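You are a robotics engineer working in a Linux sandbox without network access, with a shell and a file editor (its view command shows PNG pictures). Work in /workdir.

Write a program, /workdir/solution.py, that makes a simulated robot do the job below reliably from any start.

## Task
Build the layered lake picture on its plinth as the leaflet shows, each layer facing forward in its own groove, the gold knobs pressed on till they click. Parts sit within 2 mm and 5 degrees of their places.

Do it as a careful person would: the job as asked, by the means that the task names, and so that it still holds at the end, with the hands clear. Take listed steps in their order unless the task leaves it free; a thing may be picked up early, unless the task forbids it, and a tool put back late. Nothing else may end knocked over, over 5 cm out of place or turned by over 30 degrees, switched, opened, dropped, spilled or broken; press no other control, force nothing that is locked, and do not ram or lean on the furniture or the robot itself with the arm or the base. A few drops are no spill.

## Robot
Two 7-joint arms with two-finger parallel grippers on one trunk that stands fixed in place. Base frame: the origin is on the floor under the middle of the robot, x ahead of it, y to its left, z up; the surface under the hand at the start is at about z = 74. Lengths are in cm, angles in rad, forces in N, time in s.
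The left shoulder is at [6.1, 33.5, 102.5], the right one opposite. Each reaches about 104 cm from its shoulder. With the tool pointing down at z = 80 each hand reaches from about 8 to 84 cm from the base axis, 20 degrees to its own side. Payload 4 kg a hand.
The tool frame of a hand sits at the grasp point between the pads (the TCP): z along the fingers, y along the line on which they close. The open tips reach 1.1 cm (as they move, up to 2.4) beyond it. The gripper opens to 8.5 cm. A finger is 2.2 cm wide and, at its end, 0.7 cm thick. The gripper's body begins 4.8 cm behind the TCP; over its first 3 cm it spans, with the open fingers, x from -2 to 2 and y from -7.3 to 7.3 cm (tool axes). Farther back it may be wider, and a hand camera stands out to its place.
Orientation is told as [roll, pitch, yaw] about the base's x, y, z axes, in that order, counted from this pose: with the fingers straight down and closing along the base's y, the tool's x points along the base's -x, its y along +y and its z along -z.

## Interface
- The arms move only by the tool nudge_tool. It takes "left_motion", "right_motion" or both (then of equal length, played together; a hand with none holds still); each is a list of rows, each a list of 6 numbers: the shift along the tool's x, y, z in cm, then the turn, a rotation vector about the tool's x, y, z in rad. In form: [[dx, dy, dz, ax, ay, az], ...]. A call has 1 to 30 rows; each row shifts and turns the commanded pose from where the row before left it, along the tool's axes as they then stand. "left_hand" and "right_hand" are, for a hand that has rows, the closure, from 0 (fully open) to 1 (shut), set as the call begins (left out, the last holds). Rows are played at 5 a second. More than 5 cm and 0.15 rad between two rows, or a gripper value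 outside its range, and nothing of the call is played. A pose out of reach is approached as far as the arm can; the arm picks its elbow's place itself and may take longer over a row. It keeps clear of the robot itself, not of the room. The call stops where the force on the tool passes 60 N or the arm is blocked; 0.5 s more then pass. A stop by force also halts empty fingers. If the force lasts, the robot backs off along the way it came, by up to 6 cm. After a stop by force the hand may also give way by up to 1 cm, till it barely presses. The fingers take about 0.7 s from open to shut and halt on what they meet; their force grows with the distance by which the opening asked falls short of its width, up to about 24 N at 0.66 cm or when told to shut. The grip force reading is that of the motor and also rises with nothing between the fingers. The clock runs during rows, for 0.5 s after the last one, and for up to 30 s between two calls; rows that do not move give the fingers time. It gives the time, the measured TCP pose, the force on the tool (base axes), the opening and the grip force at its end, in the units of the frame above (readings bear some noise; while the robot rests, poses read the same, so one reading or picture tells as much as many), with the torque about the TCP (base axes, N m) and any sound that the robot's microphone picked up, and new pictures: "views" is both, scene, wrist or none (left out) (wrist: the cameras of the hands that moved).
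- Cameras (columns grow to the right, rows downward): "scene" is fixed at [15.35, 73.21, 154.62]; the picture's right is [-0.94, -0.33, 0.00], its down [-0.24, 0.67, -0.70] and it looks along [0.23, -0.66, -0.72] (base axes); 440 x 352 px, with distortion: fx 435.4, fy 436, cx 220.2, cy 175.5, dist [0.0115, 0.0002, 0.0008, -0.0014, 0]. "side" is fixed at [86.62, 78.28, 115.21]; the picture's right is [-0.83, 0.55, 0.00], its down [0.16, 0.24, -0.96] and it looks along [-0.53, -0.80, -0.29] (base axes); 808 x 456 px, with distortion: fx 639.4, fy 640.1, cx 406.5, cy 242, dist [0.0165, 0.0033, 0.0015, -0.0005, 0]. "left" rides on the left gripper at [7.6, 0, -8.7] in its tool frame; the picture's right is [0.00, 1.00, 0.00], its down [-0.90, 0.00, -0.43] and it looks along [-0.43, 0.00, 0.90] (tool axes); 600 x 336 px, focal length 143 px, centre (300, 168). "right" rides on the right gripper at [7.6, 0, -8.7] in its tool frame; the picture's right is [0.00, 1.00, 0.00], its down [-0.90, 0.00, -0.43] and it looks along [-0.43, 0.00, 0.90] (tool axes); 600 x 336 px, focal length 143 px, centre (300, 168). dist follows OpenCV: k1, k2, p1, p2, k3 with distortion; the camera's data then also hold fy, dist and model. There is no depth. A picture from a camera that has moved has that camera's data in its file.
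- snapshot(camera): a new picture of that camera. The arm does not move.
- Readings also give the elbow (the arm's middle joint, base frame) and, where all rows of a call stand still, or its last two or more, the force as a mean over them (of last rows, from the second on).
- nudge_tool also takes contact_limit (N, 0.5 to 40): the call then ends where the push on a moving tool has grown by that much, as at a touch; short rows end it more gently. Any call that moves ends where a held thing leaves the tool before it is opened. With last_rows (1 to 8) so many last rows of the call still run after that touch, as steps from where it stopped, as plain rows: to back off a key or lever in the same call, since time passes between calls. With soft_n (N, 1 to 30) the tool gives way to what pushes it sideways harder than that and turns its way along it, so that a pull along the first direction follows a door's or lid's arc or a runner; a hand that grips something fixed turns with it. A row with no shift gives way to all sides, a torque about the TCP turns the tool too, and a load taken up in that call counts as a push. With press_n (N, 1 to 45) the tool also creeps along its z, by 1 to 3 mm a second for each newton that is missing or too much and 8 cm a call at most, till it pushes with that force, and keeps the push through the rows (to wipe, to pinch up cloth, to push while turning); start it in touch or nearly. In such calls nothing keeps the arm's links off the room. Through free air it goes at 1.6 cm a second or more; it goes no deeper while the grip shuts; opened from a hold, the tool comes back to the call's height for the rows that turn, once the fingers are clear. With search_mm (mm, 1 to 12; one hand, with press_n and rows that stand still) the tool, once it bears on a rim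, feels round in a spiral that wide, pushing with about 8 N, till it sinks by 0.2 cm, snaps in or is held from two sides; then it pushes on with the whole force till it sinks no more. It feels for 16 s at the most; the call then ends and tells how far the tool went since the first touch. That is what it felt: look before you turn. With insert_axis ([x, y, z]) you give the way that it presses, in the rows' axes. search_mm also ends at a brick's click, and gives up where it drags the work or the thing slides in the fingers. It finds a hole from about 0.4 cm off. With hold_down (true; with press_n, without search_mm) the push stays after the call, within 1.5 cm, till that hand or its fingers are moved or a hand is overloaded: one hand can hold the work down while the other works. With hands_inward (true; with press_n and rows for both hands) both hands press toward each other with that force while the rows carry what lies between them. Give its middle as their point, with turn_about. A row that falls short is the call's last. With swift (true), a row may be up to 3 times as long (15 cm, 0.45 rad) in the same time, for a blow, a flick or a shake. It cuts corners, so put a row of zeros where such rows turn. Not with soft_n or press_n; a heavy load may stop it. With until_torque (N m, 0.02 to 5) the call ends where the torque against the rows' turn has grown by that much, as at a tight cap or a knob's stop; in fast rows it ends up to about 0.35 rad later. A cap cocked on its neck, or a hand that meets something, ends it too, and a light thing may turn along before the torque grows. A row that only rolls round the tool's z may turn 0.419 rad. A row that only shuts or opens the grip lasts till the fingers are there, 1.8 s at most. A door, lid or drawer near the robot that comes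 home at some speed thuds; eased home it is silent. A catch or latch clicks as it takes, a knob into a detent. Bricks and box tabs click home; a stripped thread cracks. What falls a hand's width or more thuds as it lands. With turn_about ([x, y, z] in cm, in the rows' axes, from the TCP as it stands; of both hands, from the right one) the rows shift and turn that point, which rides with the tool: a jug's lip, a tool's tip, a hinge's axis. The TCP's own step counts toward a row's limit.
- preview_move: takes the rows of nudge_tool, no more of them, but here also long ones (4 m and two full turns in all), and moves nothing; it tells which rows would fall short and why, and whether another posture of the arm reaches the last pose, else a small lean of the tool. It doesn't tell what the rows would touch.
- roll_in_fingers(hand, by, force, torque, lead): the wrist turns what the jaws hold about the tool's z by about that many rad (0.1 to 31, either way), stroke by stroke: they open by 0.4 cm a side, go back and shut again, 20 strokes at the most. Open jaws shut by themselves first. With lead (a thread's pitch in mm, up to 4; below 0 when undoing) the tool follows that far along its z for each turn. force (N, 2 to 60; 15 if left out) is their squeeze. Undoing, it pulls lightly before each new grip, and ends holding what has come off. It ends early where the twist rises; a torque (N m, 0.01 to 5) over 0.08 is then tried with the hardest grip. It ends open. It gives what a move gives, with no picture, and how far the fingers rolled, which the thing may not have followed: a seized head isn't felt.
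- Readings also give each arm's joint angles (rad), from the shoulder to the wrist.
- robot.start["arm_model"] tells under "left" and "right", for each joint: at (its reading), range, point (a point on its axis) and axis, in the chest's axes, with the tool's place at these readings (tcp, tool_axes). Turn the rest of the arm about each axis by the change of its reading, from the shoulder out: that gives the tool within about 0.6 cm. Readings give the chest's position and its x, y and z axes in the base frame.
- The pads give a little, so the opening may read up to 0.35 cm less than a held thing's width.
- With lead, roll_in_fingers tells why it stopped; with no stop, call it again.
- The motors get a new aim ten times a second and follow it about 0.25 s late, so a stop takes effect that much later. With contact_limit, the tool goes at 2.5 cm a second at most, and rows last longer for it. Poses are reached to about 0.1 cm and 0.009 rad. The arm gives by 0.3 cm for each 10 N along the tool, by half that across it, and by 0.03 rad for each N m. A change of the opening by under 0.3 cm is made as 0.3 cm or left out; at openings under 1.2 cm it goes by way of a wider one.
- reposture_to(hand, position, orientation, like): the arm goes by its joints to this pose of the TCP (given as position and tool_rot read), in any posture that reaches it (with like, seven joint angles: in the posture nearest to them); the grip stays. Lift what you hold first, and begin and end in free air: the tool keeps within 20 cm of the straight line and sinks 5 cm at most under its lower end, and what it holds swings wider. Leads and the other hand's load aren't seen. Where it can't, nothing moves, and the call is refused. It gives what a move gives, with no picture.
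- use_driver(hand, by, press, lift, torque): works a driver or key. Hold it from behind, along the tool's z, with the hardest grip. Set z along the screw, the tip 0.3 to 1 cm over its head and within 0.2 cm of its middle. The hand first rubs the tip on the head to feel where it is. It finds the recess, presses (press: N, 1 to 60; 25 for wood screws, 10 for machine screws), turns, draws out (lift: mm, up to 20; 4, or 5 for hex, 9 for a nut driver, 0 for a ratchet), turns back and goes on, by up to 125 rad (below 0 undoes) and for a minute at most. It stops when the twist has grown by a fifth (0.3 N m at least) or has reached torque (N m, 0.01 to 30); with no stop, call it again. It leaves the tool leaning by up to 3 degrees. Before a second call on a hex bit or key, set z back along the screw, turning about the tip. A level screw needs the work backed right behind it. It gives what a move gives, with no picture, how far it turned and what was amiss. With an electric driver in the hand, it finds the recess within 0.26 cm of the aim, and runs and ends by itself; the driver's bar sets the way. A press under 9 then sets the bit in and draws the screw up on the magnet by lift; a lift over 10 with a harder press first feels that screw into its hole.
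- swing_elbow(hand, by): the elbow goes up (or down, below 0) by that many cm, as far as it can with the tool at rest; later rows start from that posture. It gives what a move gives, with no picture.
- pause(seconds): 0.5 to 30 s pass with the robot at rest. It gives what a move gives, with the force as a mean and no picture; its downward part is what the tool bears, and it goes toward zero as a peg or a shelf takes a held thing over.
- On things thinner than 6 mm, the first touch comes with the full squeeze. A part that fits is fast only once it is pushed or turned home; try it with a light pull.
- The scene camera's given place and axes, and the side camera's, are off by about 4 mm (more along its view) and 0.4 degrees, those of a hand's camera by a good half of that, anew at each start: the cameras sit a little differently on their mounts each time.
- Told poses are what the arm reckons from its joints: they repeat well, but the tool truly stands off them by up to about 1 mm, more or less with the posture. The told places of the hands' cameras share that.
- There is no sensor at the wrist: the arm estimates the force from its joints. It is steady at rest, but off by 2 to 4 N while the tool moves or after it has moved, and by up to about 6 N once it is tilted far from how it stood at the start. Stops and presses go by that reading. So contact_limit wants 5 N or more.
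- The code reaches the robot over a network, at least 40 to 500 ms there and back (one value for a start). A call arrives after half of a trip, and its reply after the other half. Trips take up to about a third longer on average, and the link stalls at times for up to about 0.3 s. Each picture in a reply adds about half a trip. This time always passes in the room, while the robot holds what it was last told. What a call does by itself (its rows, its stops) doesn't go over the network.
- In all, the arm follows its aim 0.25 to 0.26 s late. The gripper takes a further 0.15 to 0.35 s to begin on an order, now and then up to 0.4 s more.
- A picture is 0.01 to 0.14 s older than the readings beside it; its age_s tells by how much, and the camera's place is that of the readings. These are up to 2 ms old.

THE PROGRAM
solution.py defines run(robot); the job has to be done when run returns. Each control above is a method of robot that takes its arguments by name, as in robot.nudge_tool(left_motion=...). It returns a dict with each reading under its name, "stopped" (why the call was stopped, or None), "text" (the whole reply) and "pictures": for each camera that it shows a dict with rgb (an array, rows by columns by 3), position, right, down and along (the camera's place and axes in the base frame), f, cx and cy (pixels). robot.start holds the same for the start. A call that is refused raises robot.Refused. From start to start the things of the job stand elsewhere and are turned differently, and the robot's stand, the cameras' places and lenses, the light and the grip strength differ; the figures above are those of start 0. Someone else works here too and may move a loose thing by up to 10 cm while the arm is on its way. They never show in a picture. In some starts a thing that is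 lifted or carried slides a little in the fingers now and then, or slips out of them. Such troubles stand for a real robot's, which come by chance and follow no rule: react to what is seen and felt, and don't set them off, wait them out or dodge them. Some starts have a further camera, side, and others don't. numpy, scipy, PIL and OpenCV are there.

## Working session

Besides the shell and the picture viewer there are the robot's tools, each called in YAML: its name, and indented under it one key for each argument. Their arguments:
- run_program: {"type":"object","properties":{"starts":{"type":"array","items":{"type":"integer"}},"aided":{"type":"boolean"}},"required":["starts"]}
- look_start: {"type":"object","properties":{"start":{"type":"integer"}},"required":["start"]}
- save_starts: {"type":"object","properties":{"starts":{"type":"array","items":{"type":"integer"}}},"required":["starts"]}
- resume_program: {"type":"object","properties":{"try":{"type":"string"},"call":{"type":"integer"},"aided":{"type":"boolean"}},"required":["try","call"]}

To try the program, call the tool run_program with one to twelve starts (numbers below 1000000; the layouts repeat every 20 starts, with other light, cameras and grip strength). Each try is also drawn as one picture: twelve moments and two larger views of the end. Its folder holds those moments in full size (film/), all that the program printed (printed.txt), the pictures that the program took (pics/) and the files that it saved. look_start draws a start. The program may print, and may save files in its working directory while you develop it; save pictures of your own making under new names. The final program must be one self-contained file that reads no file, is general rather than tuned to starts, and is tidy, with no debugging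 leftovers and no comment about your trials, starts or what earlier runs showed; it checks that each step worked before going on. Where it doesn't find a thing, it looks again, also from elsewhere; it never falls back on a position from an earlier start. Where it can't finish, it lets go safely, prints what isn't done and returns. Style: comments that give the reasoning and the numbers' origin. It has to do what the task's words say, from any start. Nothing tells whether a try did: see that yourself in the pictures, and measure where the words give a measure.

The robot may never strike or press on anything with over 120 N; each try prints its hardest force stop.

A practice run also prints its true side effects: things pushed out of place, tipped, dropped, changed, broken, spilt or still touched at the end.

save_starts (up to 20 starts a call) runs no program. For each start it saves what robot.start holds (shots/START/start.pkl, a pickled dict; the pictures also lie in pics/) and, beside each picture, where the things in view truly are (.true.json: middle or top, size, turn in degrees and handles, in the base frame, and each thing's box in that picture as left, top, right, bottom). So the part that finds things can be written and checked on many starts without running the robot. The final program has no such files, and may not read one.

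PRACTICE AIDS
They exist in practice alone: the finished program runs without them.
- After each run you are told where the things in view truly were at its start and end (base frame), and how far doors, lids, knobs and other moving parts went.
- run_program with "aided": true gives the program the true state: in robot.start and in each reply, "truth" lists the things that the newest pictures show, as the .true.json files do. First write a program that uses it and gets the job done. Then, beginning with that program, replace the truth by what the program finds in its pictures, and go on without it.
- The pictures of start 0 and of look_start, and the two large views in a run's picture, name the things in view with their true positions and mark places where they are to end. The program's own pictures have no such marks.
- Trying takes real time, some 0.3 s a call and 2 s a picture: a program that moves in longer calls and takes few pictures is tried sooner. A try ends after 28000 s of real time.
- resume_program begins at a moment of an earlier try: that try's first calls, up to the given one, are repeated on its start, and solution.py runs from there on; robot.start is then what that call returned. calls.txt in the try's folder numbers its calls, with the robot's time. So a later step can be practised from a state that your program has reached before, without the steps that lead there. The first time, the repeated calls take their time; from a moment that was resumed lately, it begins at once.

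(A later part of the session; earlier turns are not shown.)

View /workdir/v/a.png

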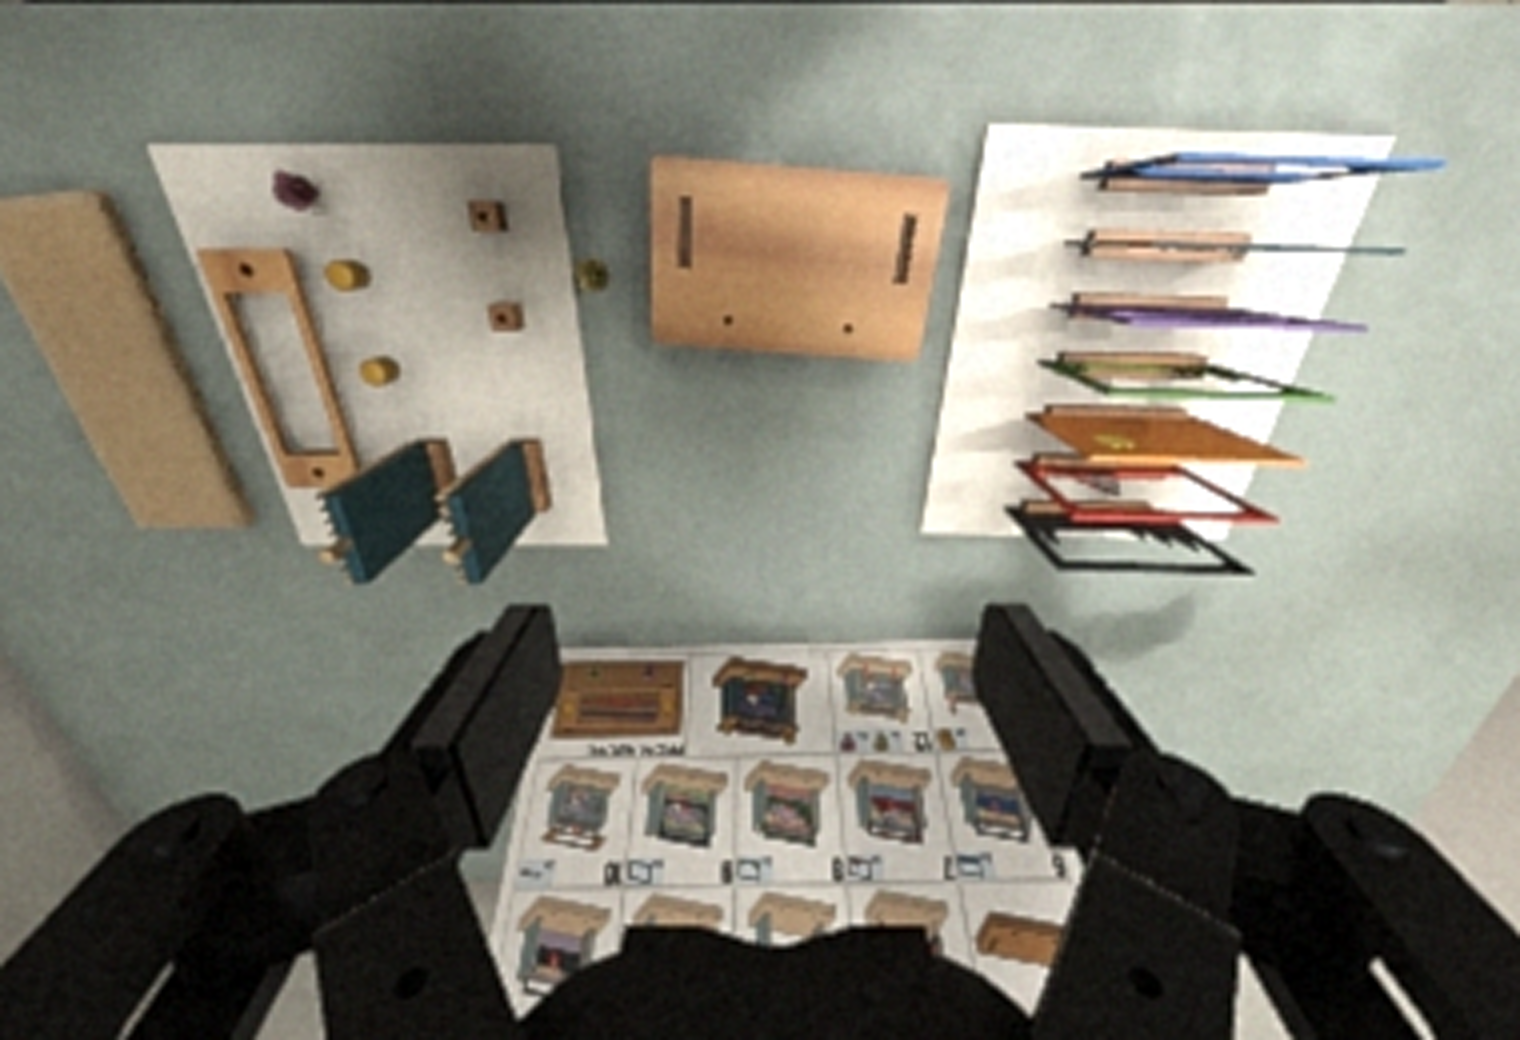

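View /workdir/v/b.png

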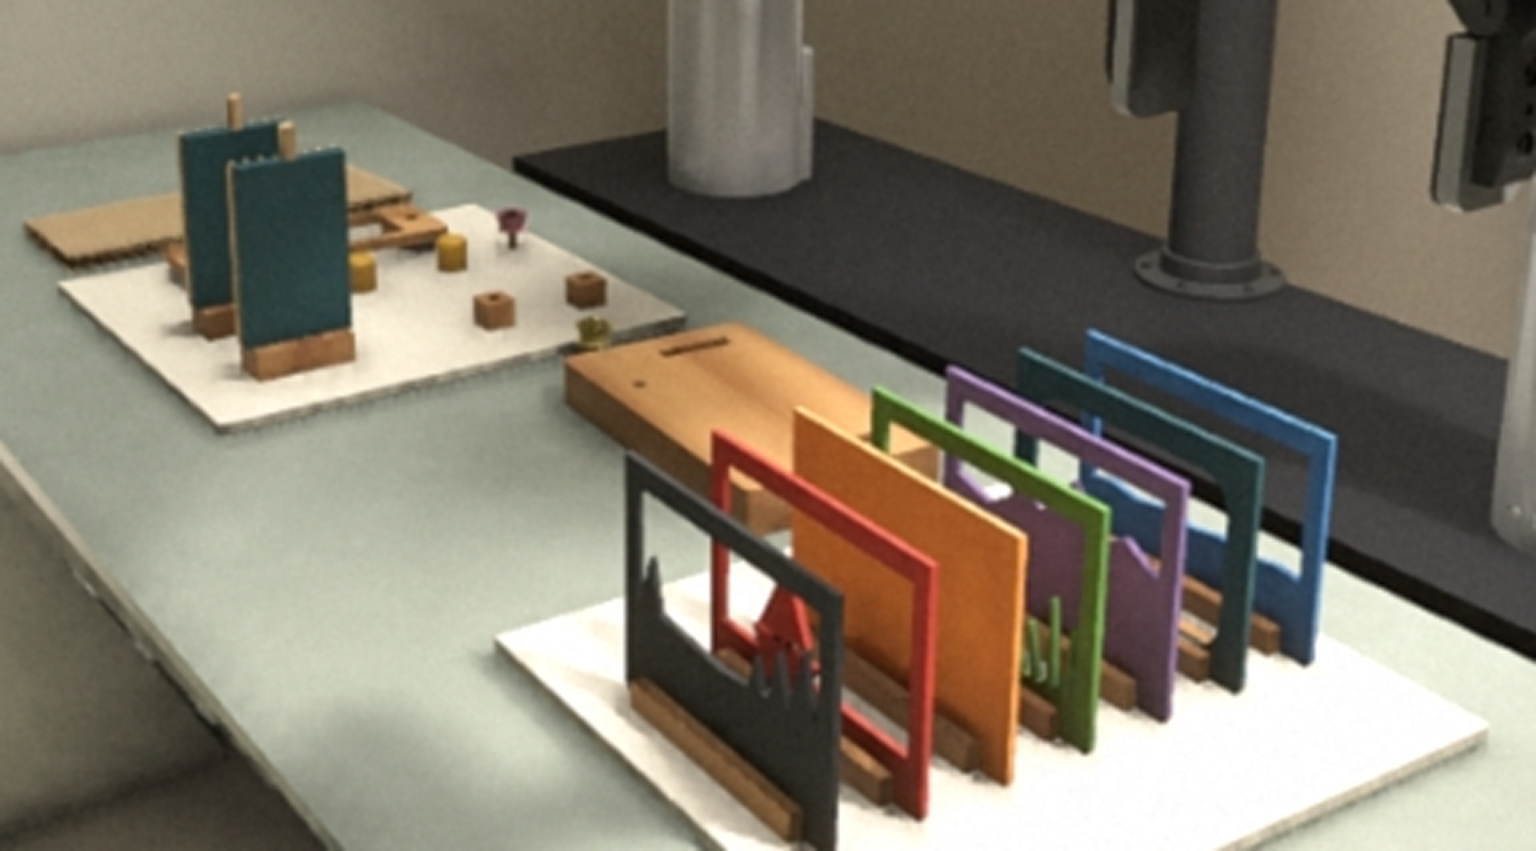

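View /workdir/v/c.png

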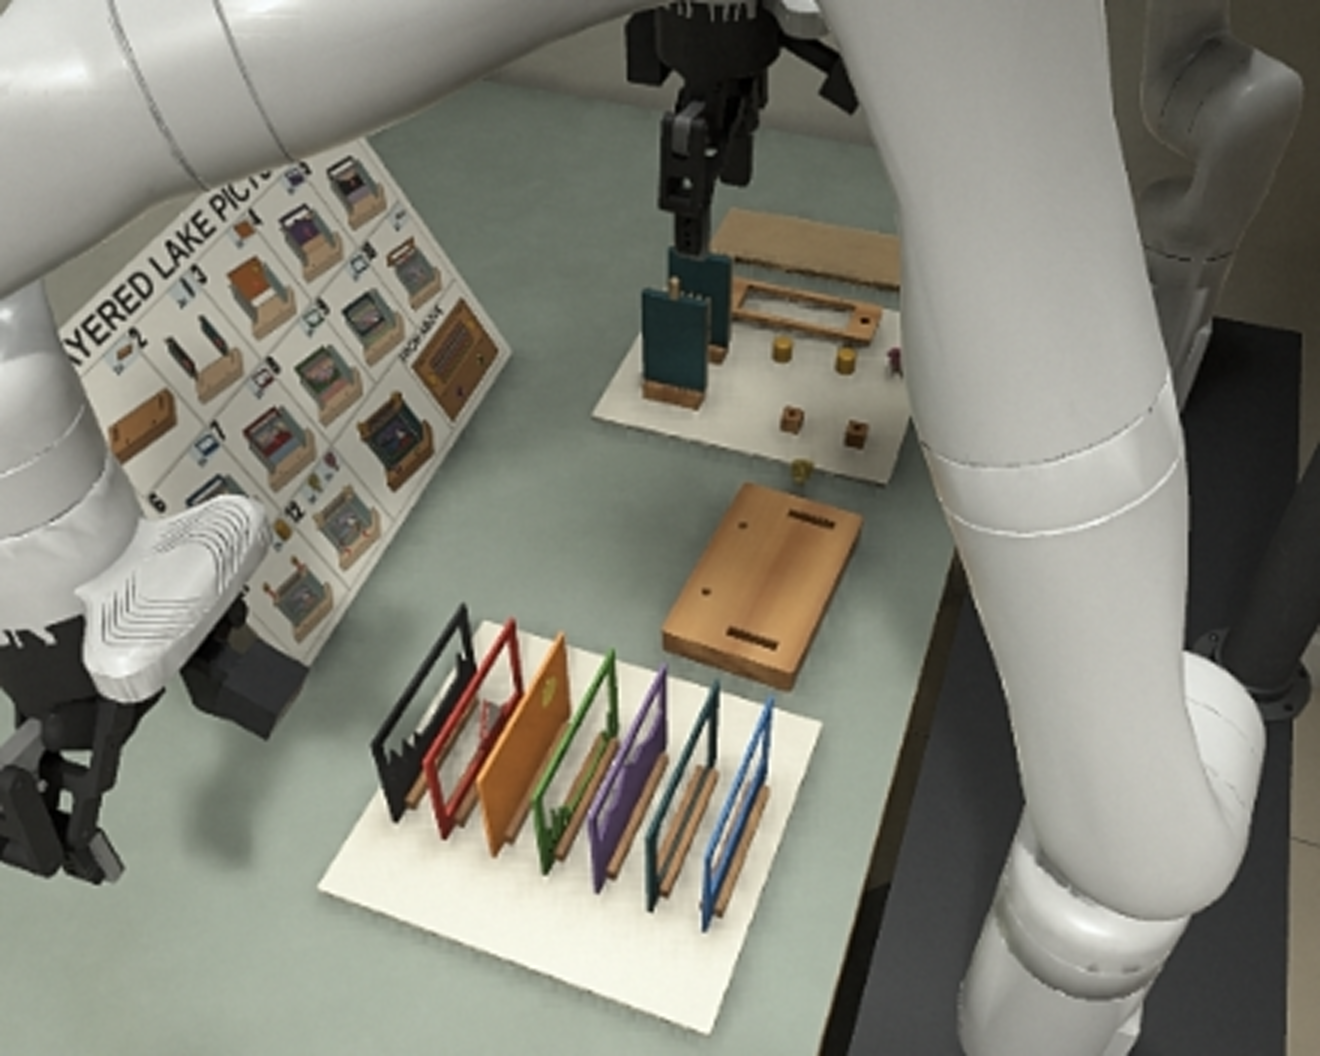

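```bash
cd /workdir; python3 -c "
import json,pickle,glob
for i in range(20):
    s=pickle.load(open(f'shots/{i}/start.pkl','rb'))
    P=s['pictures']
    print('---',i,s['left_position'],s['left_tool_rot'],s['right_position'],s['right_tool_rot'],s['chest position'],list(P), P['right']['f'], P['right']['rgb'].shape, list(P['right'].keys())[7:],P['scene']['position'],P['scene']['rgb'].shape)
    T={}
    for f in glob.glob(f'shots/{i}/pics/*.true.json'):
        for t in json.load(open(f))['things']:
            T[(t['name'],tuple(t['centre']))]=t
    print('; '.join('%s %s %d'%(k[0].split()[0] if 'picture' not in k[0] else k[0].split()[1],','.join(map(str,k[1])),T[k]['yaw']) for k in sorted(T)))
"
```

```text
--- 0 [49.03, 48.97, 103.45] [0.0, 0.0, 0.0] [37.56, 1.67, 107.86] [0.002, 0.0, 0.0] [-0.01, -0.01, 102.49] ['scene', 'right', 'left', 'side'] 143.3 (336, 600, 3) ['age_s', 'rgb'] [ 15.35  73.21 154.62] (352, 440, 3)
boat 45.8,27.3,79.6 -92; gold 32.4,-25.3,75.8 178; gold 38.6,-25.0,75.8 -116; grooved 46.5,-23.3,81.5 -90; grooved 46.5,-16.3,81.5 -90; lake 26.9,27.8,79.6 -92; mountain 34.5,27.6,79.6 -92; open 39.0,-31.3,75.9 0; pegged 27.6,-26.4,76.1 -43; pegged 32.4,-9.2,75.3 166; layer 38.2,27.5,75.0 -92; plinth 31.8,3.7,75.2 86; pines 49.6,27.2,79.6 -92; reeds 38.2,27.5,79.6 -92; sky 42.0,27.4,79.6 -92; window 30.7,27.7,79.6 -92
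--- 1 [47.71, 26.01, 100.71] [0.0, -0.002, -0.002] [53.09, -11.71, 102.93] [0.0, 0.0, 0.0] [0.0, 0.01, 102.48] ['scene', 'right', 'left', 'side'] 143.3 (336, 600, 3) ['age_s', 'rgb'] [ 67.63  62.22 149.34] (352, 440, 3)
boat 60.4,27.9,79.6 -92; gold 40.9,-20.1,75.8 16; gold 52.9,-11.4,75.8 -52; grooved 61.5,-23.3,81.5 -90; grooved 61.5,-16.3,81.5 -90; lake 41.4,28.4,79.6 -92; mountain 49.0,28.2,79.6 -92; open 54.0,-31.3,75.9 0; pegged 40.1,-28.7,76.1 -170; pegged 46.0,-15.5,76.1 -56; layer 52.8,28.1,75.0 -92; plinth 55.5,1.6,75.2 80; pines 64.2,27.8,79.6 -92; reeds 52.8,28.1,79.6 -92; sky 56.6,28.0,79.6 -92; window 45.2,28.3,79.6 -92
--- 2 [48.31, 40.47, 102.73] [0.0, 0.0, 0.0] [53.44, -9.46, 98.63] [-0.002, -0.002, 0.0] [-0.01, -0.01, 102.49] ['scene', 'right', 'left', 'side'] 143.3 (336, 600, 3) ['age_s', 'rgb'] [ 16.08  76.57 135.21] (352, 440, 3)
boat 49.9,28.5,79.6 -88; gold 27.4,-25.5,74.9 -102; gold 36.2,-9.6,74.9 178; grooved 51.5,-23.3,81.5 -90; grooved 51.5,-16.3,81.5 -90; lake 30.9,27.8,79.6 -88; mountain 38.5,28.1,79.6 -88; open 44.0,-31.3,75.9 0; pegged 32.3,-30.6,76.1 161; pegged 40.3,-16.8,76.4 44; frame 44.0,-23.5,75.2 -90; plinth 39.2,2.7,75.2 52; pines 53.7,28.7,79.6 -88; reeds 42.3,28.2,79.6 -88; sky 46.1,28.4,79.6 -88; window 34.7,27.9,79.6 -88
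--- 3 [47.39, 36.51, 100.03] [0.0, 0.0, 0.002] [37.5, -2.17, 102.38] [0.0, -0.002, 0.003] [0.0, -0.01, 102.5] ['scene', 'right', 'left', 'side'] 143.3 (336, 600, 3) ['age_s', 'rgb'] [ 90.99  32.02 152.76] (352, 440, 3)
boat 51.6,28.5,79.6 -90; gold 30.7,-28.7,75.8 -105; gold 41.4,-18.4,75.8 70; grooved 51.5,-23.2,81.5 -90; grooved 51.5,-16.2,81.5 -90; lake 32.6,28.5,79.6 -90; mountain 40.2,28.5,79.6 -90; open 44.0,-31.3,75.9 0; pegged 41.2,-11.3,76.1 -106; pegged 46.6,-11.4,76.1 76; layer 44.0,28.5,75.0 -90; plinth 38.5,2.4,75.2 67; pines 55.4,28.5,79.6 -90; reeds 44.0,28.5,79.6 -90; sky 47.8,28.5,79.6 -90; window 36.4,28.5,79.6 -90
--- 4 [45.65, 29.47, 109.15] [0.0, 0.0, 0.0] [43.83, -13.67, 106.02] [0.0, 0.0, 0.002] [0.01, -0.0, 102.49] ['scene', 'right', 'left', 'side'] 143.3 (336, 600, 3) ['age_s', 'rgb'] [ 75.51 -58.48 144.35] (352, 440, 3)
boat 46.6,23.5,79.6 -90; gold 26.5,-30.8,75.8 90; gold 29.0,-10.8,75.0 160; grooved 46.4,-29.0,81.5 -91; grooved 46.5,-22.0,81.5 -91; lake 27.6,23.5,79.6 -90; picture 67.5,-10.8,87.3 -82; mountain 35.2,23.5,79.6 -90; open 38.8,-36.9,75.9 -1; pegged 30.1,-19.9,76.4 -35; pegged 40.1,-23.4,76.1 178; plinth 42.7,-3.2,75.2 119; pines 50.4,23.5,79.6 -90; reeds 39.0,23.5,79.6 -90; sky 42.8,23.5,79.6 -90; window 31.4,23.5,79.6 -90
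--- 5 [48.19, 48.27, 108.83] [0.002, 0.0, 0.0] [37.6, -0.63, 107.95] [-0.002, 0.0, 0.0] [-0.01, -0.01, 102.48] ['scene', 'right', 'left', 'side'] 143.3 (336, 600, 3) ['age_s', 'rgb'] [ 23.42  86.27 139.12] (352, 440, 3)
boat 45.9,27.3,79.6 -93; gold 40.3,-20.5,75.8 -81; gold 49.0,-6.2,75.0 83; grooved 46.5,-23.3,81.5 -90; grooved 46.5,-16.3,81.5 -90; lake 26.9,28.4,79.6 -93; picture 69.4,-0.3,87.3 -97; mountain 34.5,27.9,79.6 -93; open 39.0,-31.3,75.9 0; pegged 27.3,-31.0,76.1 117; pegged 31.4,-19.3,76.1 -130; plinth 31.9,0.8,75.2 104; pines 49.7,27.1,79.6 -93; reeds 38.3,27.7,79.6 -93; sky 42.1,27.5,79.6 -93; window 30.7,28.1,79.6 -93
--- 6 [43.75, 32.35, 106.42] [-0.002, 0.0, 0.002] [53.73, -8.28, 99.46] [0.0, 0.0, 0.0] [-0.01, 0.01, 102.47] ['scene', 'right', 'left', 'side'] 143.3 (336, 600, 3) ['age_s', 'rgb'] [ 98.46  -5.82 161.43] (352, 440, 3)
boat 59.4,25.9,79.6 -93; gold 44.3,-9.8,74.9 -2; gold 56.9,-9.7,74.9 174; grooved 60.1,-23.6,81.5 -91; grooved 60.3,-16.6,81.5 -91; lake 40.4,26.8,79.6 -93; mountain 48.0,26.4,79.6 -93; open 52.4,-31.4,75.9 -1; pegged 39.1,-25.8,76.1 37; pegged 49.5,-9.8,74.8 55; frame 52.6,-23.6,75.2 -91; plinth 55.6,3.3,75.2 14; pines 63.2,25.7,79.6 -93; reeds 51.8,26.3,79.6 -93; sky 55.6,26.1,79.6 -93; window 44.2,26.6,79.6 -93
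--- 7 [48.6, 24.18, 100.7] [0.0, 0.002, 0.0] [49.45, -22.49, 104.25] [0.0, 0.0, 0.0] [-0.01, -0.01, 102.49] ['scene', 'right', 'left', 'side'] 143.3 (336, 600, 3) ['age_s', 'rgb'] [ -2.5   26.94 161.37] (352, 440, 3)
boat 51.6,13.5,79.6 -90; gold 32.7,-44.8,75.8 143; gold 45.6,-26.6,75.8 178; grooved 51.9,-31.2,81.5 -89; grooved 52.0,-38.2,81.5 -89; lake 32.6,13.5,79.6 -90; mountain 40.2,13.5,79.6 -90; open 44.7,-46.4,75.9 1; pegged 35.3,-36.0,76.1 -10; pegged 59.0,-21.7,75.3 18; layer 44.0,13.5,75.0 -90; plinth 42.9,-12.7,75.2 57; pines 55.4,13.5,79.6 -90; reeds 44.0,13.5,79.6 -90; sky 47.8,13.5,79.6 -90; window 36.4,13.5,79.6 -90
--- 8 [48.43, 24.66, 100.77] [0.0, 0.0, 0.002] [43.76, -14.12, 106.49] [0.0, 0.0, 0.0] [-0.0, 0.01, 102.48] ['scene', 'right', 'left', 'side'] 143.3 (336, 600, 3) ['age_s', 'rgb'] [ 94.39 -59.73 134.46] (352, 440, 3)
boat 54.4,24.0,79.6 -88; gold 36.0,-35.5,75.8 106; gold 38.0,-10.4,75.0 126; grooved 56.5,-28.2,81.5 -90; grooved 56.5,-21.2,81.5 -90; lake 35.4,23.4,79.6 -88; mountain 43.0,23.7,79.6 -88; open 49.0,-36.3,75.9 0; pegged 34.1,-21.6,75.3 -17; pegged 47.8,-25.7,76.1 95; layer 46.8,23.8,75.0 -88; plinth 52.0,-2.4,75.2 -83; pines 58.2,24.1,79.6 -88; reeds 46.8,23.8,79.6 -88; sky 50.6,23.9,79.6 -88; window 39.2,23.5,79.6 -88
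--- 9 [48.99, 23.54, 99.48] [0.0, 0.0, 0.002] [50.85, -19.17, 100.23] [0.002, -0.002, 0.0] [-0.01, -0.0, 102.47] ['scene', 'right', 'left', 'side'] 143.3 (336, 600, 3) ['age_s', 'rgb'] [ 89.52  36.32 150.87] (352, 440, 3)
boat 52.4,15.4,79.6 -97; gold 37.5,-21.5,75.8 27; gold 44.5,-30.4,75.8 97; grooved 51.5,-33.3,81.5 -90; grooved 51.5,-26.3,81.5 -90; lake 33.5,17.7,79.6 -97; mountain 41.1,16.8,79.6 -97; open 44.0,-41.3,75.9 0; pegged 29.7,-36.4,75.3 45; pegged 31.0,-24.0,76.1 -117; layer 44.9,16.3,75.0 -97; plinth 36.1,-9.3,75.2 95; pines 56.2,14.9,79.6 -97; reeds 44.9,16.3,79.6 -97; sky 48.6,15.9,79.6 -97; window 37.3,17.3,79.6 -97
--- 10 [44.8, 30.66, 108.38] [0.0, 0.0, 0.002] [45.17, -8.65, 104.97] [0.0, 0.0, 0.0] [-0.01, -0.01, 102.48] ['scene', 'right', 'left', 'side'] 143.3 (336, 600, 3) ['age_s', 'rgb'] [ 86.79  17.15 155.8 ] (352, 440, 3)
boat 45.6,19.3,79.6 -92; gold 26.9,-31.1,75.8 -34; gold 40.5,-16.1,75.8 152; grooved 46.5,-28.2,81.5 -90; grooved 46.5,-21.2,81.5 -90; lake 26.6,20.1,79.6 -92; picture 69.6,-5.3,87.3 -95; mountain 34.2,19.8,79.6 -92; open 39.0,-36.3,75.9 0; pegged 29.5,-22.9,76.1 -134; pegged 36.7,-18.5,75.6 -39; plinth 35.7,-5.6,75.2 179; pines 49.4,19.1,79.6 -92; reeds 38.0,19.6,79.6 -92; sky 41.8,19.5,79.6 -92; window 30.4,19.9,79.6 -92
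--- 11 [53.3, 10.5, 102.6] [0.0, 0.0, 0.002] [47.06, -27.25, 105.52] [0.0, 0.0, -0.002] [-0.01, -0.0, 102.47] ['scene', 'right', 'left', 'side'] 143.3 (336, 600, 3) ['age_s', 'rgb'] [-25.91  31.8  133.76] (352, 440, 3)
boat 45.4,10.4,79.6 -99; gold 26.1,-32.2,75.8 148; gold 39.9,-24.2,75.0 -47; grooved 46.5,-39.0,81.5 -92; grooved 46.7,-32.0,81.5 -92; lake 26.6,13.3,79.6 -99; mountain 34.1,12.1,79.6 -99; open 38.7,-46.8,75.9 -2; pegged 26.9,-43.5,76.1 -1; pegged 33.3,-39.9,76.1 63; layer 37.9,11.6,75.0 -99; plinth 37.0,-11.4,75.2 6; pines 49.1,9.8,79.6 -99; reeds 37.9,11.6,79.6 -99; sky 41.6,11.0,79.6 -99; window 30.3,12.7,79.6 -99
--- 12 [44.95, 30.57, 108.07] [0.0, 0.0, 0.002] [52.91, -12.51, 102.73] [0.007, 0.0, -0.003] [-0.0, -0.0, 102.49] ['scene', 'right', 'left', 'side'] 143.3 (336, 600, 3) ['age_s', 'rgb'] [ 77.93  33.51 162.22] (352, 440, 3)
boat 52.5,29.4,79.6 -81; gold 33.9,-21.3,75.8 -101; gold 48.5,-8.6,75.0 -104; grooved 51.5,-23.2,81.5 -90; grooved 51.5,-16.2,81.5 -90; lake 33.7,26.5,79.6 -81; mountain 41.2,27.7,79.6 -81; open 44.0,-31.3,75.9 0; pegged 29.3,-21.7,75.3 -107; pegged 32.2,-28.1,76.1 135; frame 44.0,-23.5,75.2 -90; plinth 45.9,1.4,75.2 180; pines 56.3,29.9,79.6 -81; reeds 45.0,28.2,79.6 -81; sky 48.7,28.8,79.6 -81; window 37.5,27.1,79.6 -81
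--- 13 [43.98, 44.69, 108.48] [0.002, 0.003, 0.0] [37.49, 2.16, 107.82] [-0.002, 0.0, 0.004] [0.01, -0.02, 102.48] ['scene', 'right', 'left', 'side'] 143.3 (336, 600, 3) ['age_s', 'rgb'] [  4.8   78.89 138.12] (352, 440, 3)
boat 46.6,33.5,79.6 -90; gold 22.9,-6.1,74.9 84; gold 31.6,-16.5,75.8 115; grooved 46.9,-10.5,81.5 -86; grooved 47.3,-17.5,81.5 -86; lake 27.6,33.5,79.6 -90; mountain 35.2,33.5,79.6 -90; open 40.4,-26.0,75.9 4; pegged 24.6,-17.7,74.8 -106; pegged 41.0,-19.3,76.1 -12; layer 39.0,33.5,75.0 -90; plinth 43.8,8.6,75.2 -26; pines 50.4,33.5,79.6 -90; reeds 39.0,33.5,79.6 -90; sky 42.8,33.5,79.6 -90; window 31.4,33.5,79.6 -90
--- 14 [49.63, 36.65, 109.28] [0.0, -0.002, 0.002] [52.06, -15.67, 99.05] [0.0, -0.002, 0.002] [0.0, -0.0, 102.45] ['scene', 'right', 'left', 'side'] 143.3 (336, 600, 3) ['age_s', 'rgb'] [ 80.96  44.99 159.51] (352, 440, 3)
boat 61.4,29.3,79.6 -82; gold 41.8,-10.0,75.0 -159; gold 54.9,-21.0,75.8 40; grooved 61.5,-23.2,81.5 -90; grooved 61.5,-16.2,81.5 -90; lake 42.6,26.8,79.6 -82; mountain 50.1,27.8,79.6 -82; open 54.0,-31.3,75.9 0; pegged 41.3,-27.0,76.1 56; pegged 52.9,-10.3,75.3 143; frame 54.0,-23.5,75.2 -90; plinth 50.0,1.8,75.2 177; pines 65.2,29.8,79.6 -82; reeds 53.9,28.3,79.6 -82; sky 57.7,28.8,79.6 -82; window 46.4,27.3,79.6 -82
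--- 15 [39.75, 53.1, 109.34] [0.0, 0.0, 0.002] [37.26, 5.28, 104.64] [0.0, 0.0, 0.002] [0.01, 0.02, 102.49] ['scene', 'right', 'left', 'side'] 143.3 (336, 600, 3) ['age_s', 'rgb'] [ 82.63  -3.92 167.02] (352, 440, 3)
boat 46.0,31.2,79.6 -94; gold 22.6,-10.1,74.9 88; gold 28.5,-8.1,75.8 -158; grooved 46.5,-18.2,81.5 -90; grooved 46.5,-11.2,81.5 -90; lake 27.0,32.5,79.6 -94; picture 68.5,0.4,87.3 -85; mountain 34.6,32.0,79.6 -94; open 39.0,-26.3,75.9 0; pegged 38.9,-4.7,74.8 -22; pegged 47.1,-1.3,75.3 -145; plinth 38.6,9.6,75.2 9; pines 49.7,30.9,79.6 -94; reeds 38.4,31.7,79.6 -94; sky 42.2,31.4,79.6 -94; window 30.8,32.2,79.6 -94
--- 16 [50.67, 19.65, 104.88] [0.0, -0.002, 0.001] [48.45, -24.64, 106.23] [0.0, -0.002, -0.002] [-0.01, -0.01, 102.46] ['scene', 'right', 'left', 'side'] 143.3 (336, 600, 3) ['age_s', 'rgb'] [ -5.91  33.77 151.92] (352, 440, 3)
boat 50.4,17.5,79.6 -86; gold 30.1,-36.8,75.8 -86; gold 47.0,-19.1,74.9 -6; grooved 49.5,-25.8,81.5 -88; grooved 49.7,-32.8,81.5 -88; lake 31.5,16.1,79.6 -86; mountain 39.0,16.7,79.6 -86; open 42.5,-41.1,75.9 2; pegged 33.1,-15.2,75.3 94; pegged 41.5,-34.2,76.1 115; layer 42.8,16.9,75.0 -86; plinth 43.0,-7.5,75.2 -90; pines 54.2,17.8,79.6 -86; reeds 42.8,16.9,79.6 -86; sky 46.6,17.2,79.6 -86; window 35.3,16.4,79.6 -86
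--- 17 [55.19, 53.84, 99.44] [0.0, 0.0, -0.002] [37.65, 1.41, 104.49] [0.002, -0.002, -0.001] [-0.0, -0.01, 102.46] ['scene', 'right', 'left', 'side'] 143.3 (336, 600, 3) ['age_s', 'rgb'] [ 76.2   56.13 162.11] (352, 440, 3)
boat 44.8,31.4,79.6 -95; gold 24.9,-9.7,75.8 -20; gold 26.6,-20.9,75.8 178; grooved 44.8,-18.9,81.5 -92; grooved 45.1,-11.9,81.5 -92; lake 25.9,33.1,79.6 -95; mountain 33.5,32.4,79.6 -95; open 36.9,-26.6,75.9 -2; pegged 31.2,-1.4,75.3 29; pegged 41.0,-8.0,76.1 -83; frame 37.3,-18.8,75.2 -92; plinth 42.6,5.9,75.2 -75; pines 48.6,31.1,79.6 -95; reeds 37.2,32.1,79.6 -95; sky 41.0,31.7,79.6 -95; window 29.7,32.7,79.6 -95
--- 18 [53.25, 30.1, 98.94] [0.0, 0.0, 0.0] [43.1, -16.01, 109.22] [0.0, 0.0, 0.0] [0.01, 0.0, 102.48] ['scene', 'right', 'left', 'side'] 143.3 (336, 600, 3) ['age_s', 'rgb'] [ -6.5   34.25 147.25] (352, 440, 3)
boat 57.0,22.4,79.6 -86; gold 34.1,-26.8,75.0 -112; gold 48.4,-27.7,75.8 93; grooved 56.5,-28.3,81.5 -90; grooved 56.5,-21.3,81.5 -90; lake 38.1,21.1,79.6 -86; mountain 45.7,21.6,79.6 -86; open 49.0,-36.3,75.9 0; pegged 35.8,-35.2,76.1 10; pegged 47.2,-12.1,75.3 -15; layer 49.5,21.9,75.0 -86; plinth 48.6,-1.0,75.2 13; pines 60.8,22.6,79.6 -86; reeds 49.5,21.9,79.6 -86; sky 53.2,22.1,79.6 -86; window 41.9,21.4,79.6 -86
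--- 19 [47.52, 26.38, 102.72] [0.0, 0.0, 0.0] [43.57, -14.62, 104.64] [0.0, 0.0, 0.0] [0.0, -0.01, 102.48] ['scene', 'right', 'left', 'side'] 143.3 (336, 600, 3) ['age_s', 'rgb'] [ 91.04  11.57 157.15] (352, 440, 3)
boat 50.0,18.9,79.6 -80; gold 32.0,-38.7,75.8 88; gold 37.6,-35.2,75.8 -36; grooved 51.5,-33.3,81.5 -90; grooved 51.5,-26.3,81.5 -90; lake 31.3,15.6,79.6 -80; mountain 38.8,16.9,79.6 -80; open 44.0,-41.3,75.9 0; pegged 29.8,-18.1,75.3 -117; pegged 51.8,-16.9,75.3 -73; layer 42.5,17.6,75.0 -80; plinth 37.3,-7.0,75.2 3; pines 53.7,19.5,79.6 -80; reeds 42.5,17.6,79.6 -80; sky 46.2,18.2,79.6 -80; window 35.0,16.2,79.6 -80
```

```bash
cd /workdir; python3 -c "
import cv2,numpy as np
ims=[cv2.imread(f'shots/{i}/pics/000_right.png') for i in range(20)]
for k in range(2):
    sub=ims[k*10:(k+1)*10]
    sub=[s[0:230,50:550].copy() for s in sub]
    for j,s in enumerate(sub): cv2.putText(s,str(k*10+j),(5,20),0,0.7,(0,255,255),2)
    sub+= [np.zeros_like(sub[0])]*2
    cv2.imwrite(f'v/m{k}.png',np.vstack([np.hstack(sub[r*3:r*3+3]) for r in range(4)]))
ims=[cv2.imread(f'shots/{i}/pics/000_side.png') for i in range(20)]
print([i.shape for i in ims])
sub=[cv2.resize(s,(404,228),interpolation=cv2.INTER_AREA) for s in ims]
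for j,s in enumerate(sub): cv2.putText(s,str(j),(5,20),0,0.7,(0,255,255),2)
cv2.imwrite('v/m2.png',np.vstack([np.hstack(sub[r*4:r*4+4]) for r in range(5)]))
"; cat shots/4/pics/*.true.json | tr '}' '\n' | grep -i "leaf\|instr\|guide\|67.5" | head -3; cat shots/2/pics/*.true.json | tr '}' '\n' | grep -i "frame" | grep board | head -1
```

```text
[(456, 808, 3), (456, 808, 3), (456, 808, 3), (456, 808, 3), (456, 808, 3), (456, 808, 3), (456, 808, 3), (456, 808, 3), (456, 808, 3), (456, 808, 3), (456, 808, 3), (456, 808, 3), (456, 808, 3), (456, 808, 3), (456, 808, 3), (456, 808, 3), (456, 808, 3), (456, 808, 3), (456, 808, 3), (456, 808, 3)]
, {"name": "lake picture leaflet", "centre": [67.5, -10.8, 87.3], "size": [42.0, 19.3, 26.5], "yaw": -82.0, "tilt": 0, "foot_top_z": [74.0, 100.5], "box": [25, 158, 252, 288]
, {"name": "lake picture leaflet", "centre": [67.5, -10.8, 87.3], "size": [42.0, 19.3, 26.5], "yaw": -82.0, "tilt": 0, "foot_top_z": [74.0, 100.5], "box": [232, 166, 417, 295]
, {"name": "lake picture leaflet", "centre": [67.5, -10.8, 87.3], "size": [42.0, 19.3, 26.5], "yaw": -82.0, "tilt": 0, "foot_top_z": [74.0, 100.5], "box": [239, 134, 394, 354]
, {"name": "picture frame board", "centre": [44.0, -23.5, 75.2], "size": [25.0, 28.0, 2.4], "yaw": -90.0, "tilt": 0, "foot_top_z": [74.0, 76.4], "box": [0, 38, 118, 167]
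```

View /workdir/v/m0.png

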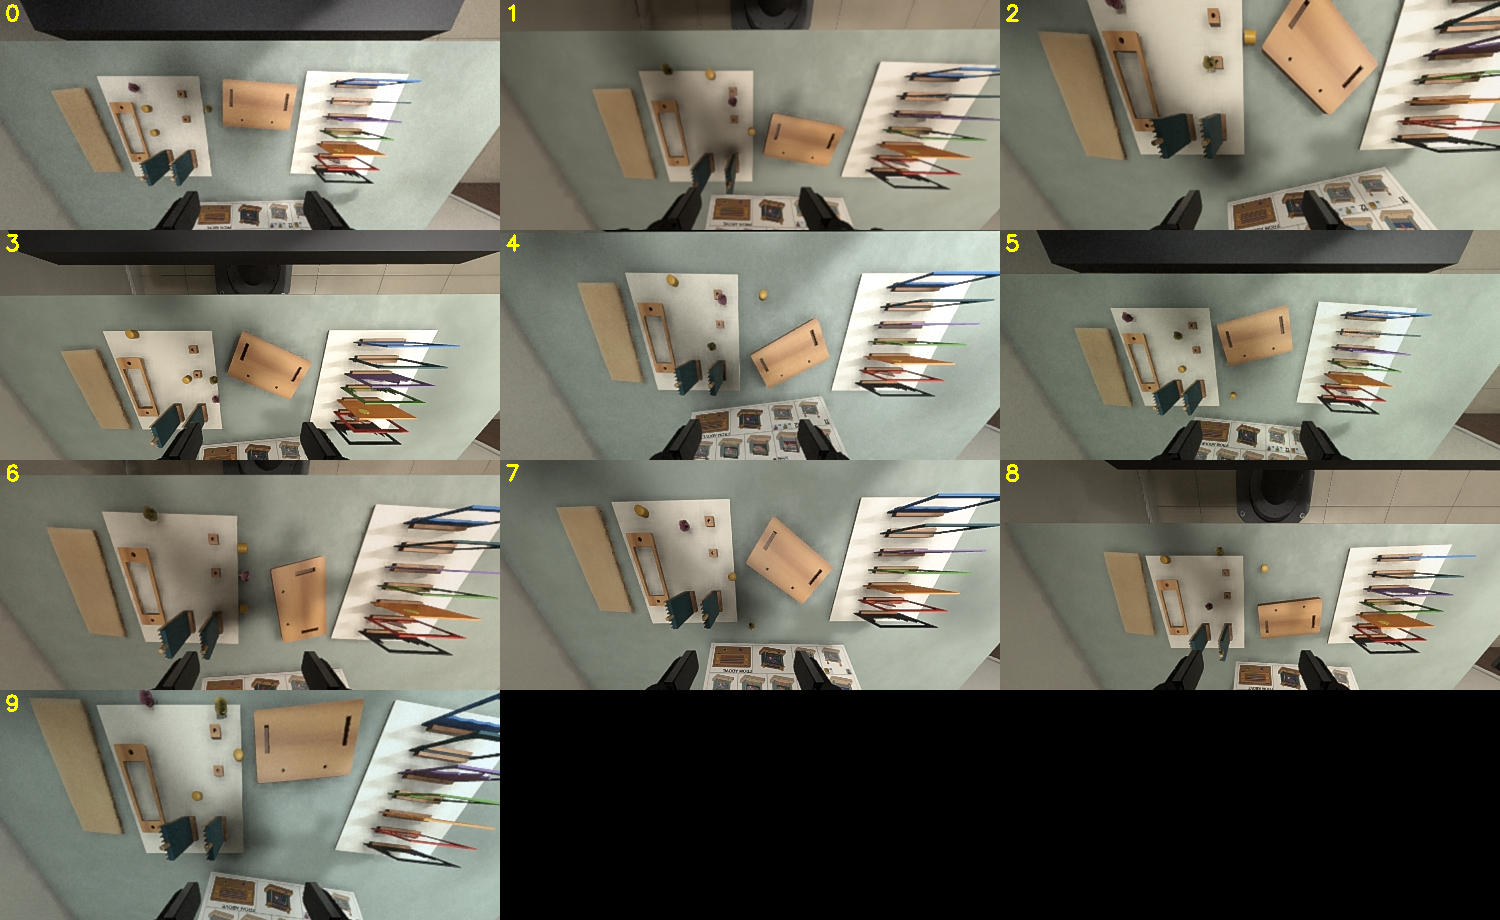

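View /workdir/v/m1.png

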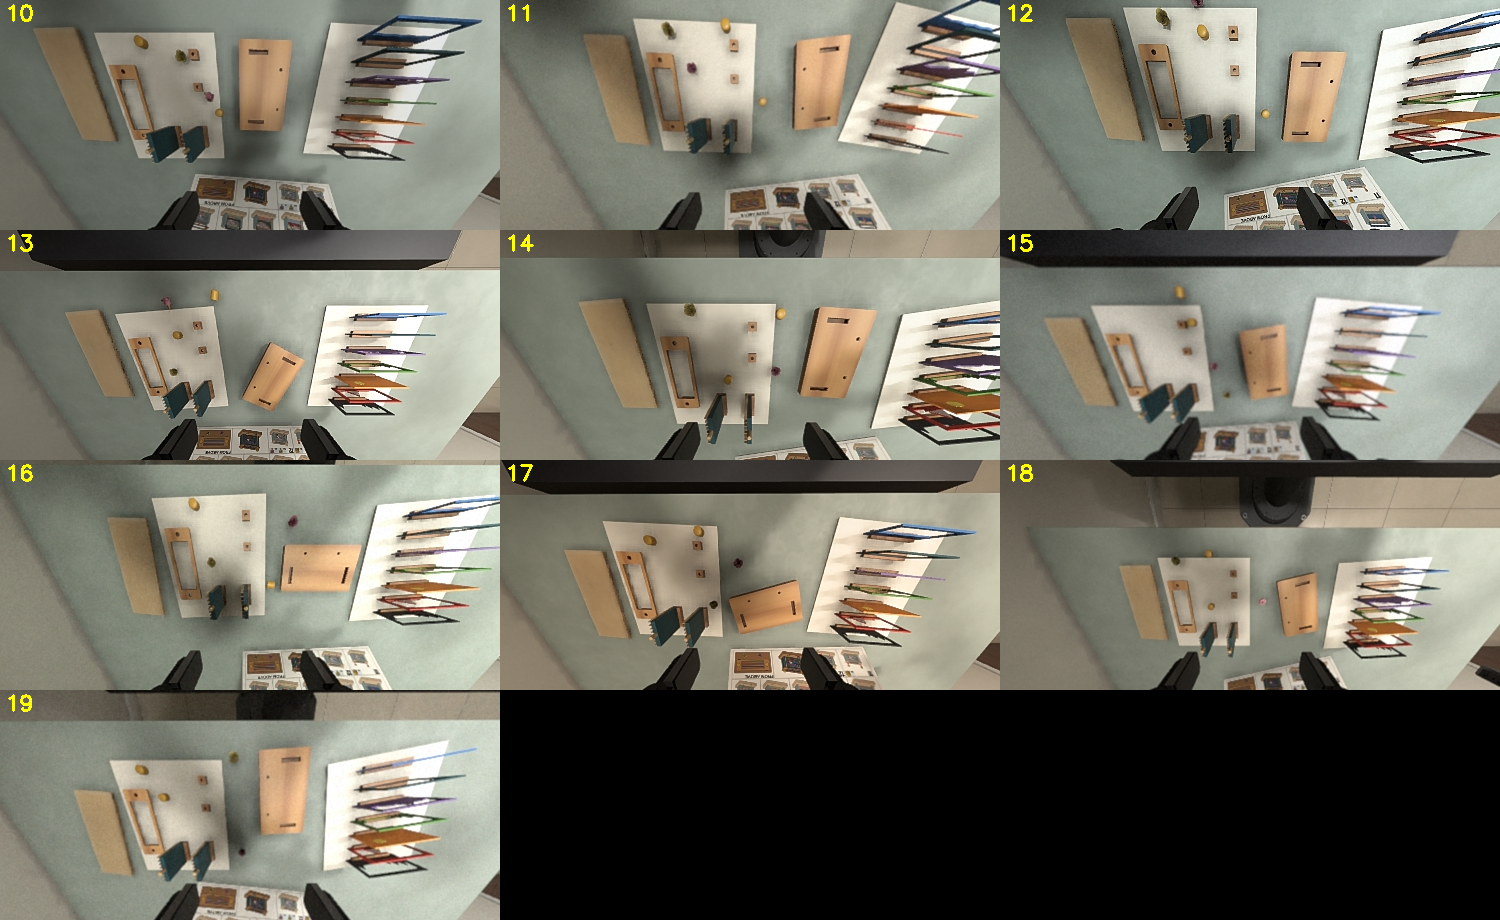

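View /workdir/v/m2.png

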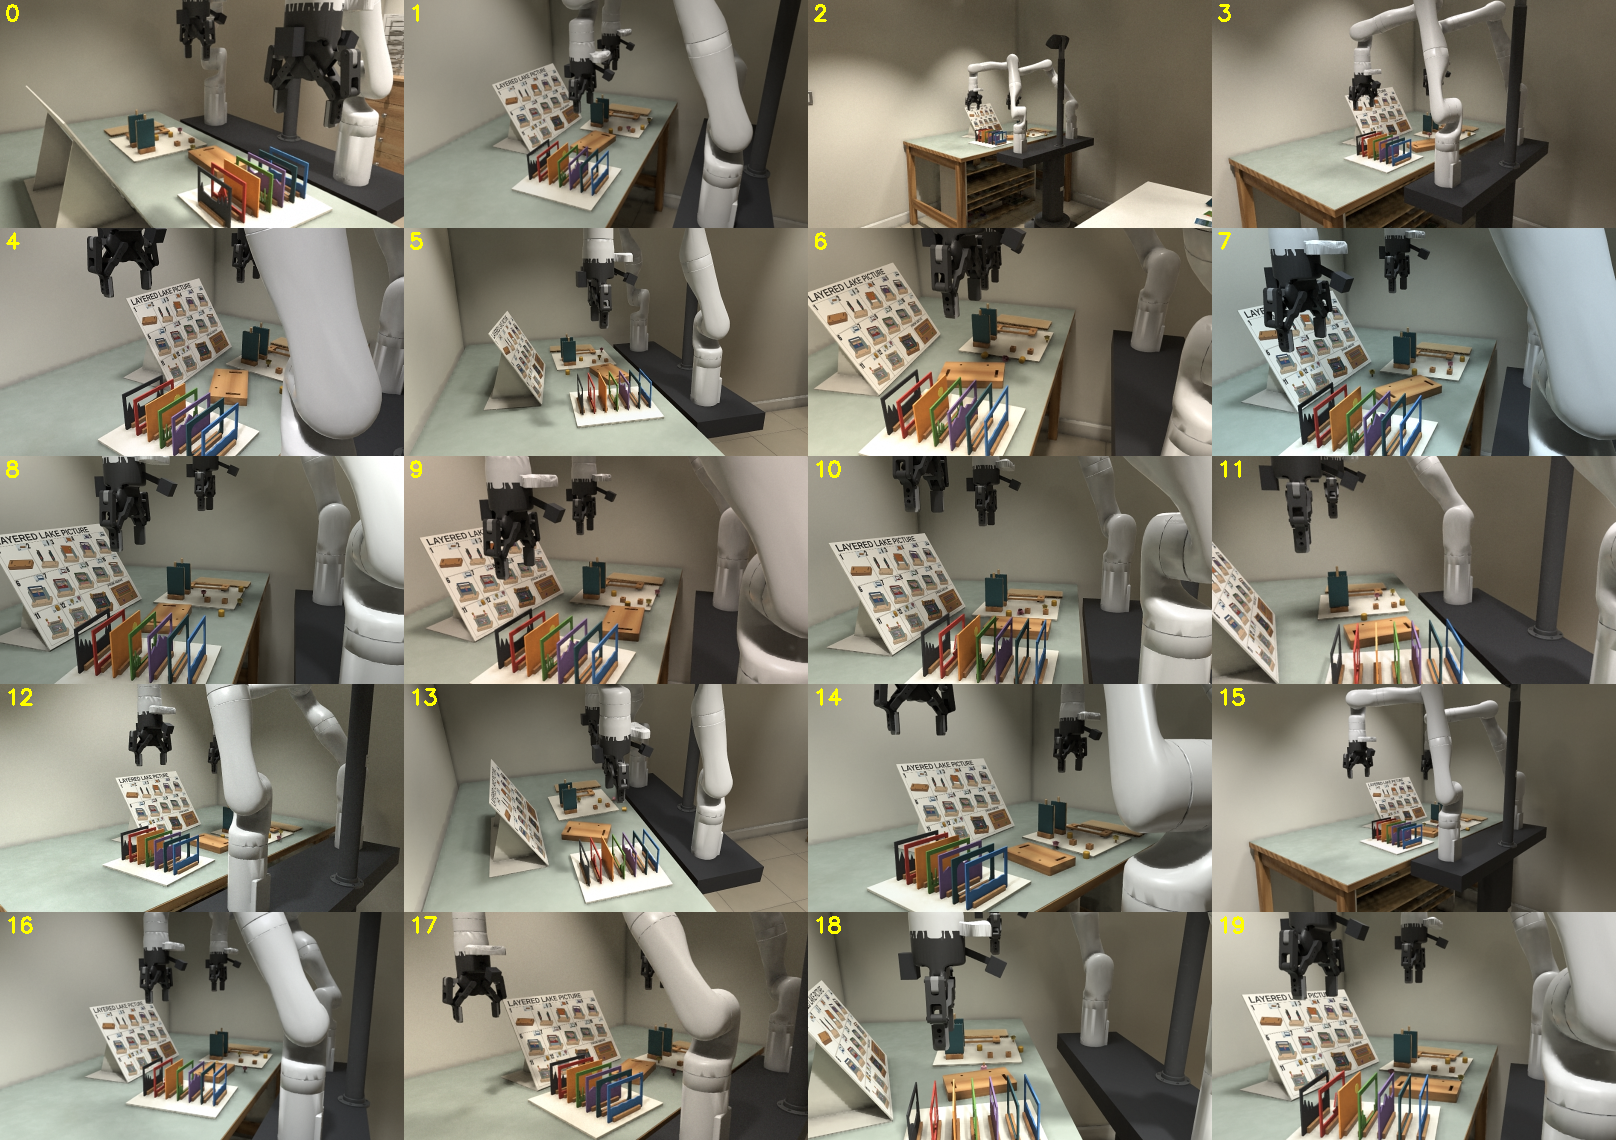

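```bash
mkdir -p /workdir/dev; cd /workdir; cat > dev/base.py <<'EOF'
import numpy as np, cv2, pickle
from scipy.spatial.transform import Rotation as Rot
R0=np.diag([-1.,1.,-1.])
def rpy2R(r): return Rot.from_euler('xyz',r).as_matrix()@R0
def R2rpy(R): return Rot.from_matrix(R@R0).as_euler('xyz')
def down(yaw=0,pitch=0,roll=0): return rpy2R(np.radians([roll,pitch,yaw]))
LOG=[]
class Arm:
    def __init__(s,robot,side):
        s.robot=robot; s.side=side; s.upd(robot.start)
    def upd(s,r):
        s.r=r; s.p=np.array(r[s.side+'_position'],float); s.R=rpy2R(r[s.side+'_tool_rot'])
        s.f=np.array(r[s.side+'_force']); s.w=r[s.side+'_gripper_width']
    def rows(s,p,R,step=3.0,ang=0.14,p0=None,R0_=None):
        p0=s.p if p0 is None else p0; Ra=s.R if R0_ is None else R0_
        p=np.array(p,float)
        rv=Rot.from_matrix(Ra.T@R).as_rotvec()
        n=int(max(1,np.ceil(np.linalg.norm(p-p0)/step),np.ceil(np.linalg.norm(rv)/ang)))
        out=[]
        for i in range(n):
            Ri=Ra@Rot.from_rotvec(rv*i/n).as_matrix()
            out.append([float(x) for x in list(Ri.T@(p-p0)/n)+list(rv/n)])
        return out
    def go(s,p,R=None,step=3.0,ang=0.14,hand=None,**kw):
        R=s.R if R is None else R
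        rows=s.rows(p,R,step,ang)
        if hand is not None: kw[s.side+'_hand']=hand
        for i in range(0,len(rows),30):
            r=s.robot.nudge_tool(**{s.side+'_motion':rows[i:i+30]},**kw); s.upd(r)
            if r['stopped']: print('STOP',r['stopped']); break
        return r
    def grip(s,c,n=5):
        r=s.robot.nudge_tool(**{s.side+'_motion':[[0]*6]*n,s.side+'_hand':c}); s.upd(r); return r
    def look(s,tag='',cam=None):
        r=s.robot.snapshot(camera=cam or s.side); s.upd(r)
        LOG.append((tag,r)); pickle.dump(LOG,open('log.pkl','wb'))
        return r
    def cam_go(s,cpos,R,**kw):
        return s.go(np.array(cpos)-R@np.array([7.6,0,-8.7]),R,**kw)
    def show(s,t=''):
        print(t,s.side,s.p,np.round(np.degrees(R2rpy(s.R)),2),'F',s.f,'w',s.w,s.r[s.side+'_gripper_force'],'q',s.r[s.side+'_joint angles'],s.r['time_s'])
EOF
cat > dev/e1.py <<'EOF'
def run(robot):
    a=Arm(robot,'right'); l=Arm(robot,'left')
    print([m for m in dir(robot) if not m.startswith('_')])
    print(robot.start.get('truth'))
    r=l.go([35,55,108]); l.show(); print(r['text']); print(r.keys())
    # leaflet
    R=down(0,-45)
    a.go([45,1,105],R); a.show()
    a.cam_go([46,0,101],R); a.show(); r=a.look('leaf'); print(r['text']); print(r.get('truth'))
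    R=down(0,-55)
    for z,x in ((99,52.5),(93,48.5)):
        for y in (12,0,-12):
            a.cam_go([x,y,z+2],R); a.show(); a.look('leaf')
    a.go([40,0,105],down(0))
    a.go([32,3.7,84],down(0)); a.show(); a.look('plinth')
    a.grip(1.0,8); a.show(); a.look('closed')
    a.go([36,-4,80],down(0)); a.show(); a.look('plinth')
    a.go([36,-9,79],down(0)); a.show(); a.look('rose')
    a.go([36,-9,92],down(0))
    a.go([36,-25,80],down(0)); a.show(); a.look('knob')
    a.go([36,-25,95],down(0))
    a.go([50,-20,91],down(0)); a.show(); a.look('sides')
    a.go([46.5,-23.3,90],down(0)); a.show(); a.look('sides')
    a.go([46.5,-23.3,95],down(0));
    a.go([46.5,-24,92],down(90)); a.show(); a.look('sides')
    a.go([46.5,-19,91],down(90)); a.show(); a.look('sides')
    a.go([46.5,-24,100],down(0))
EOF
cat dev/base.py dev/e1.py > solution.py
```

```text
(no output)
```

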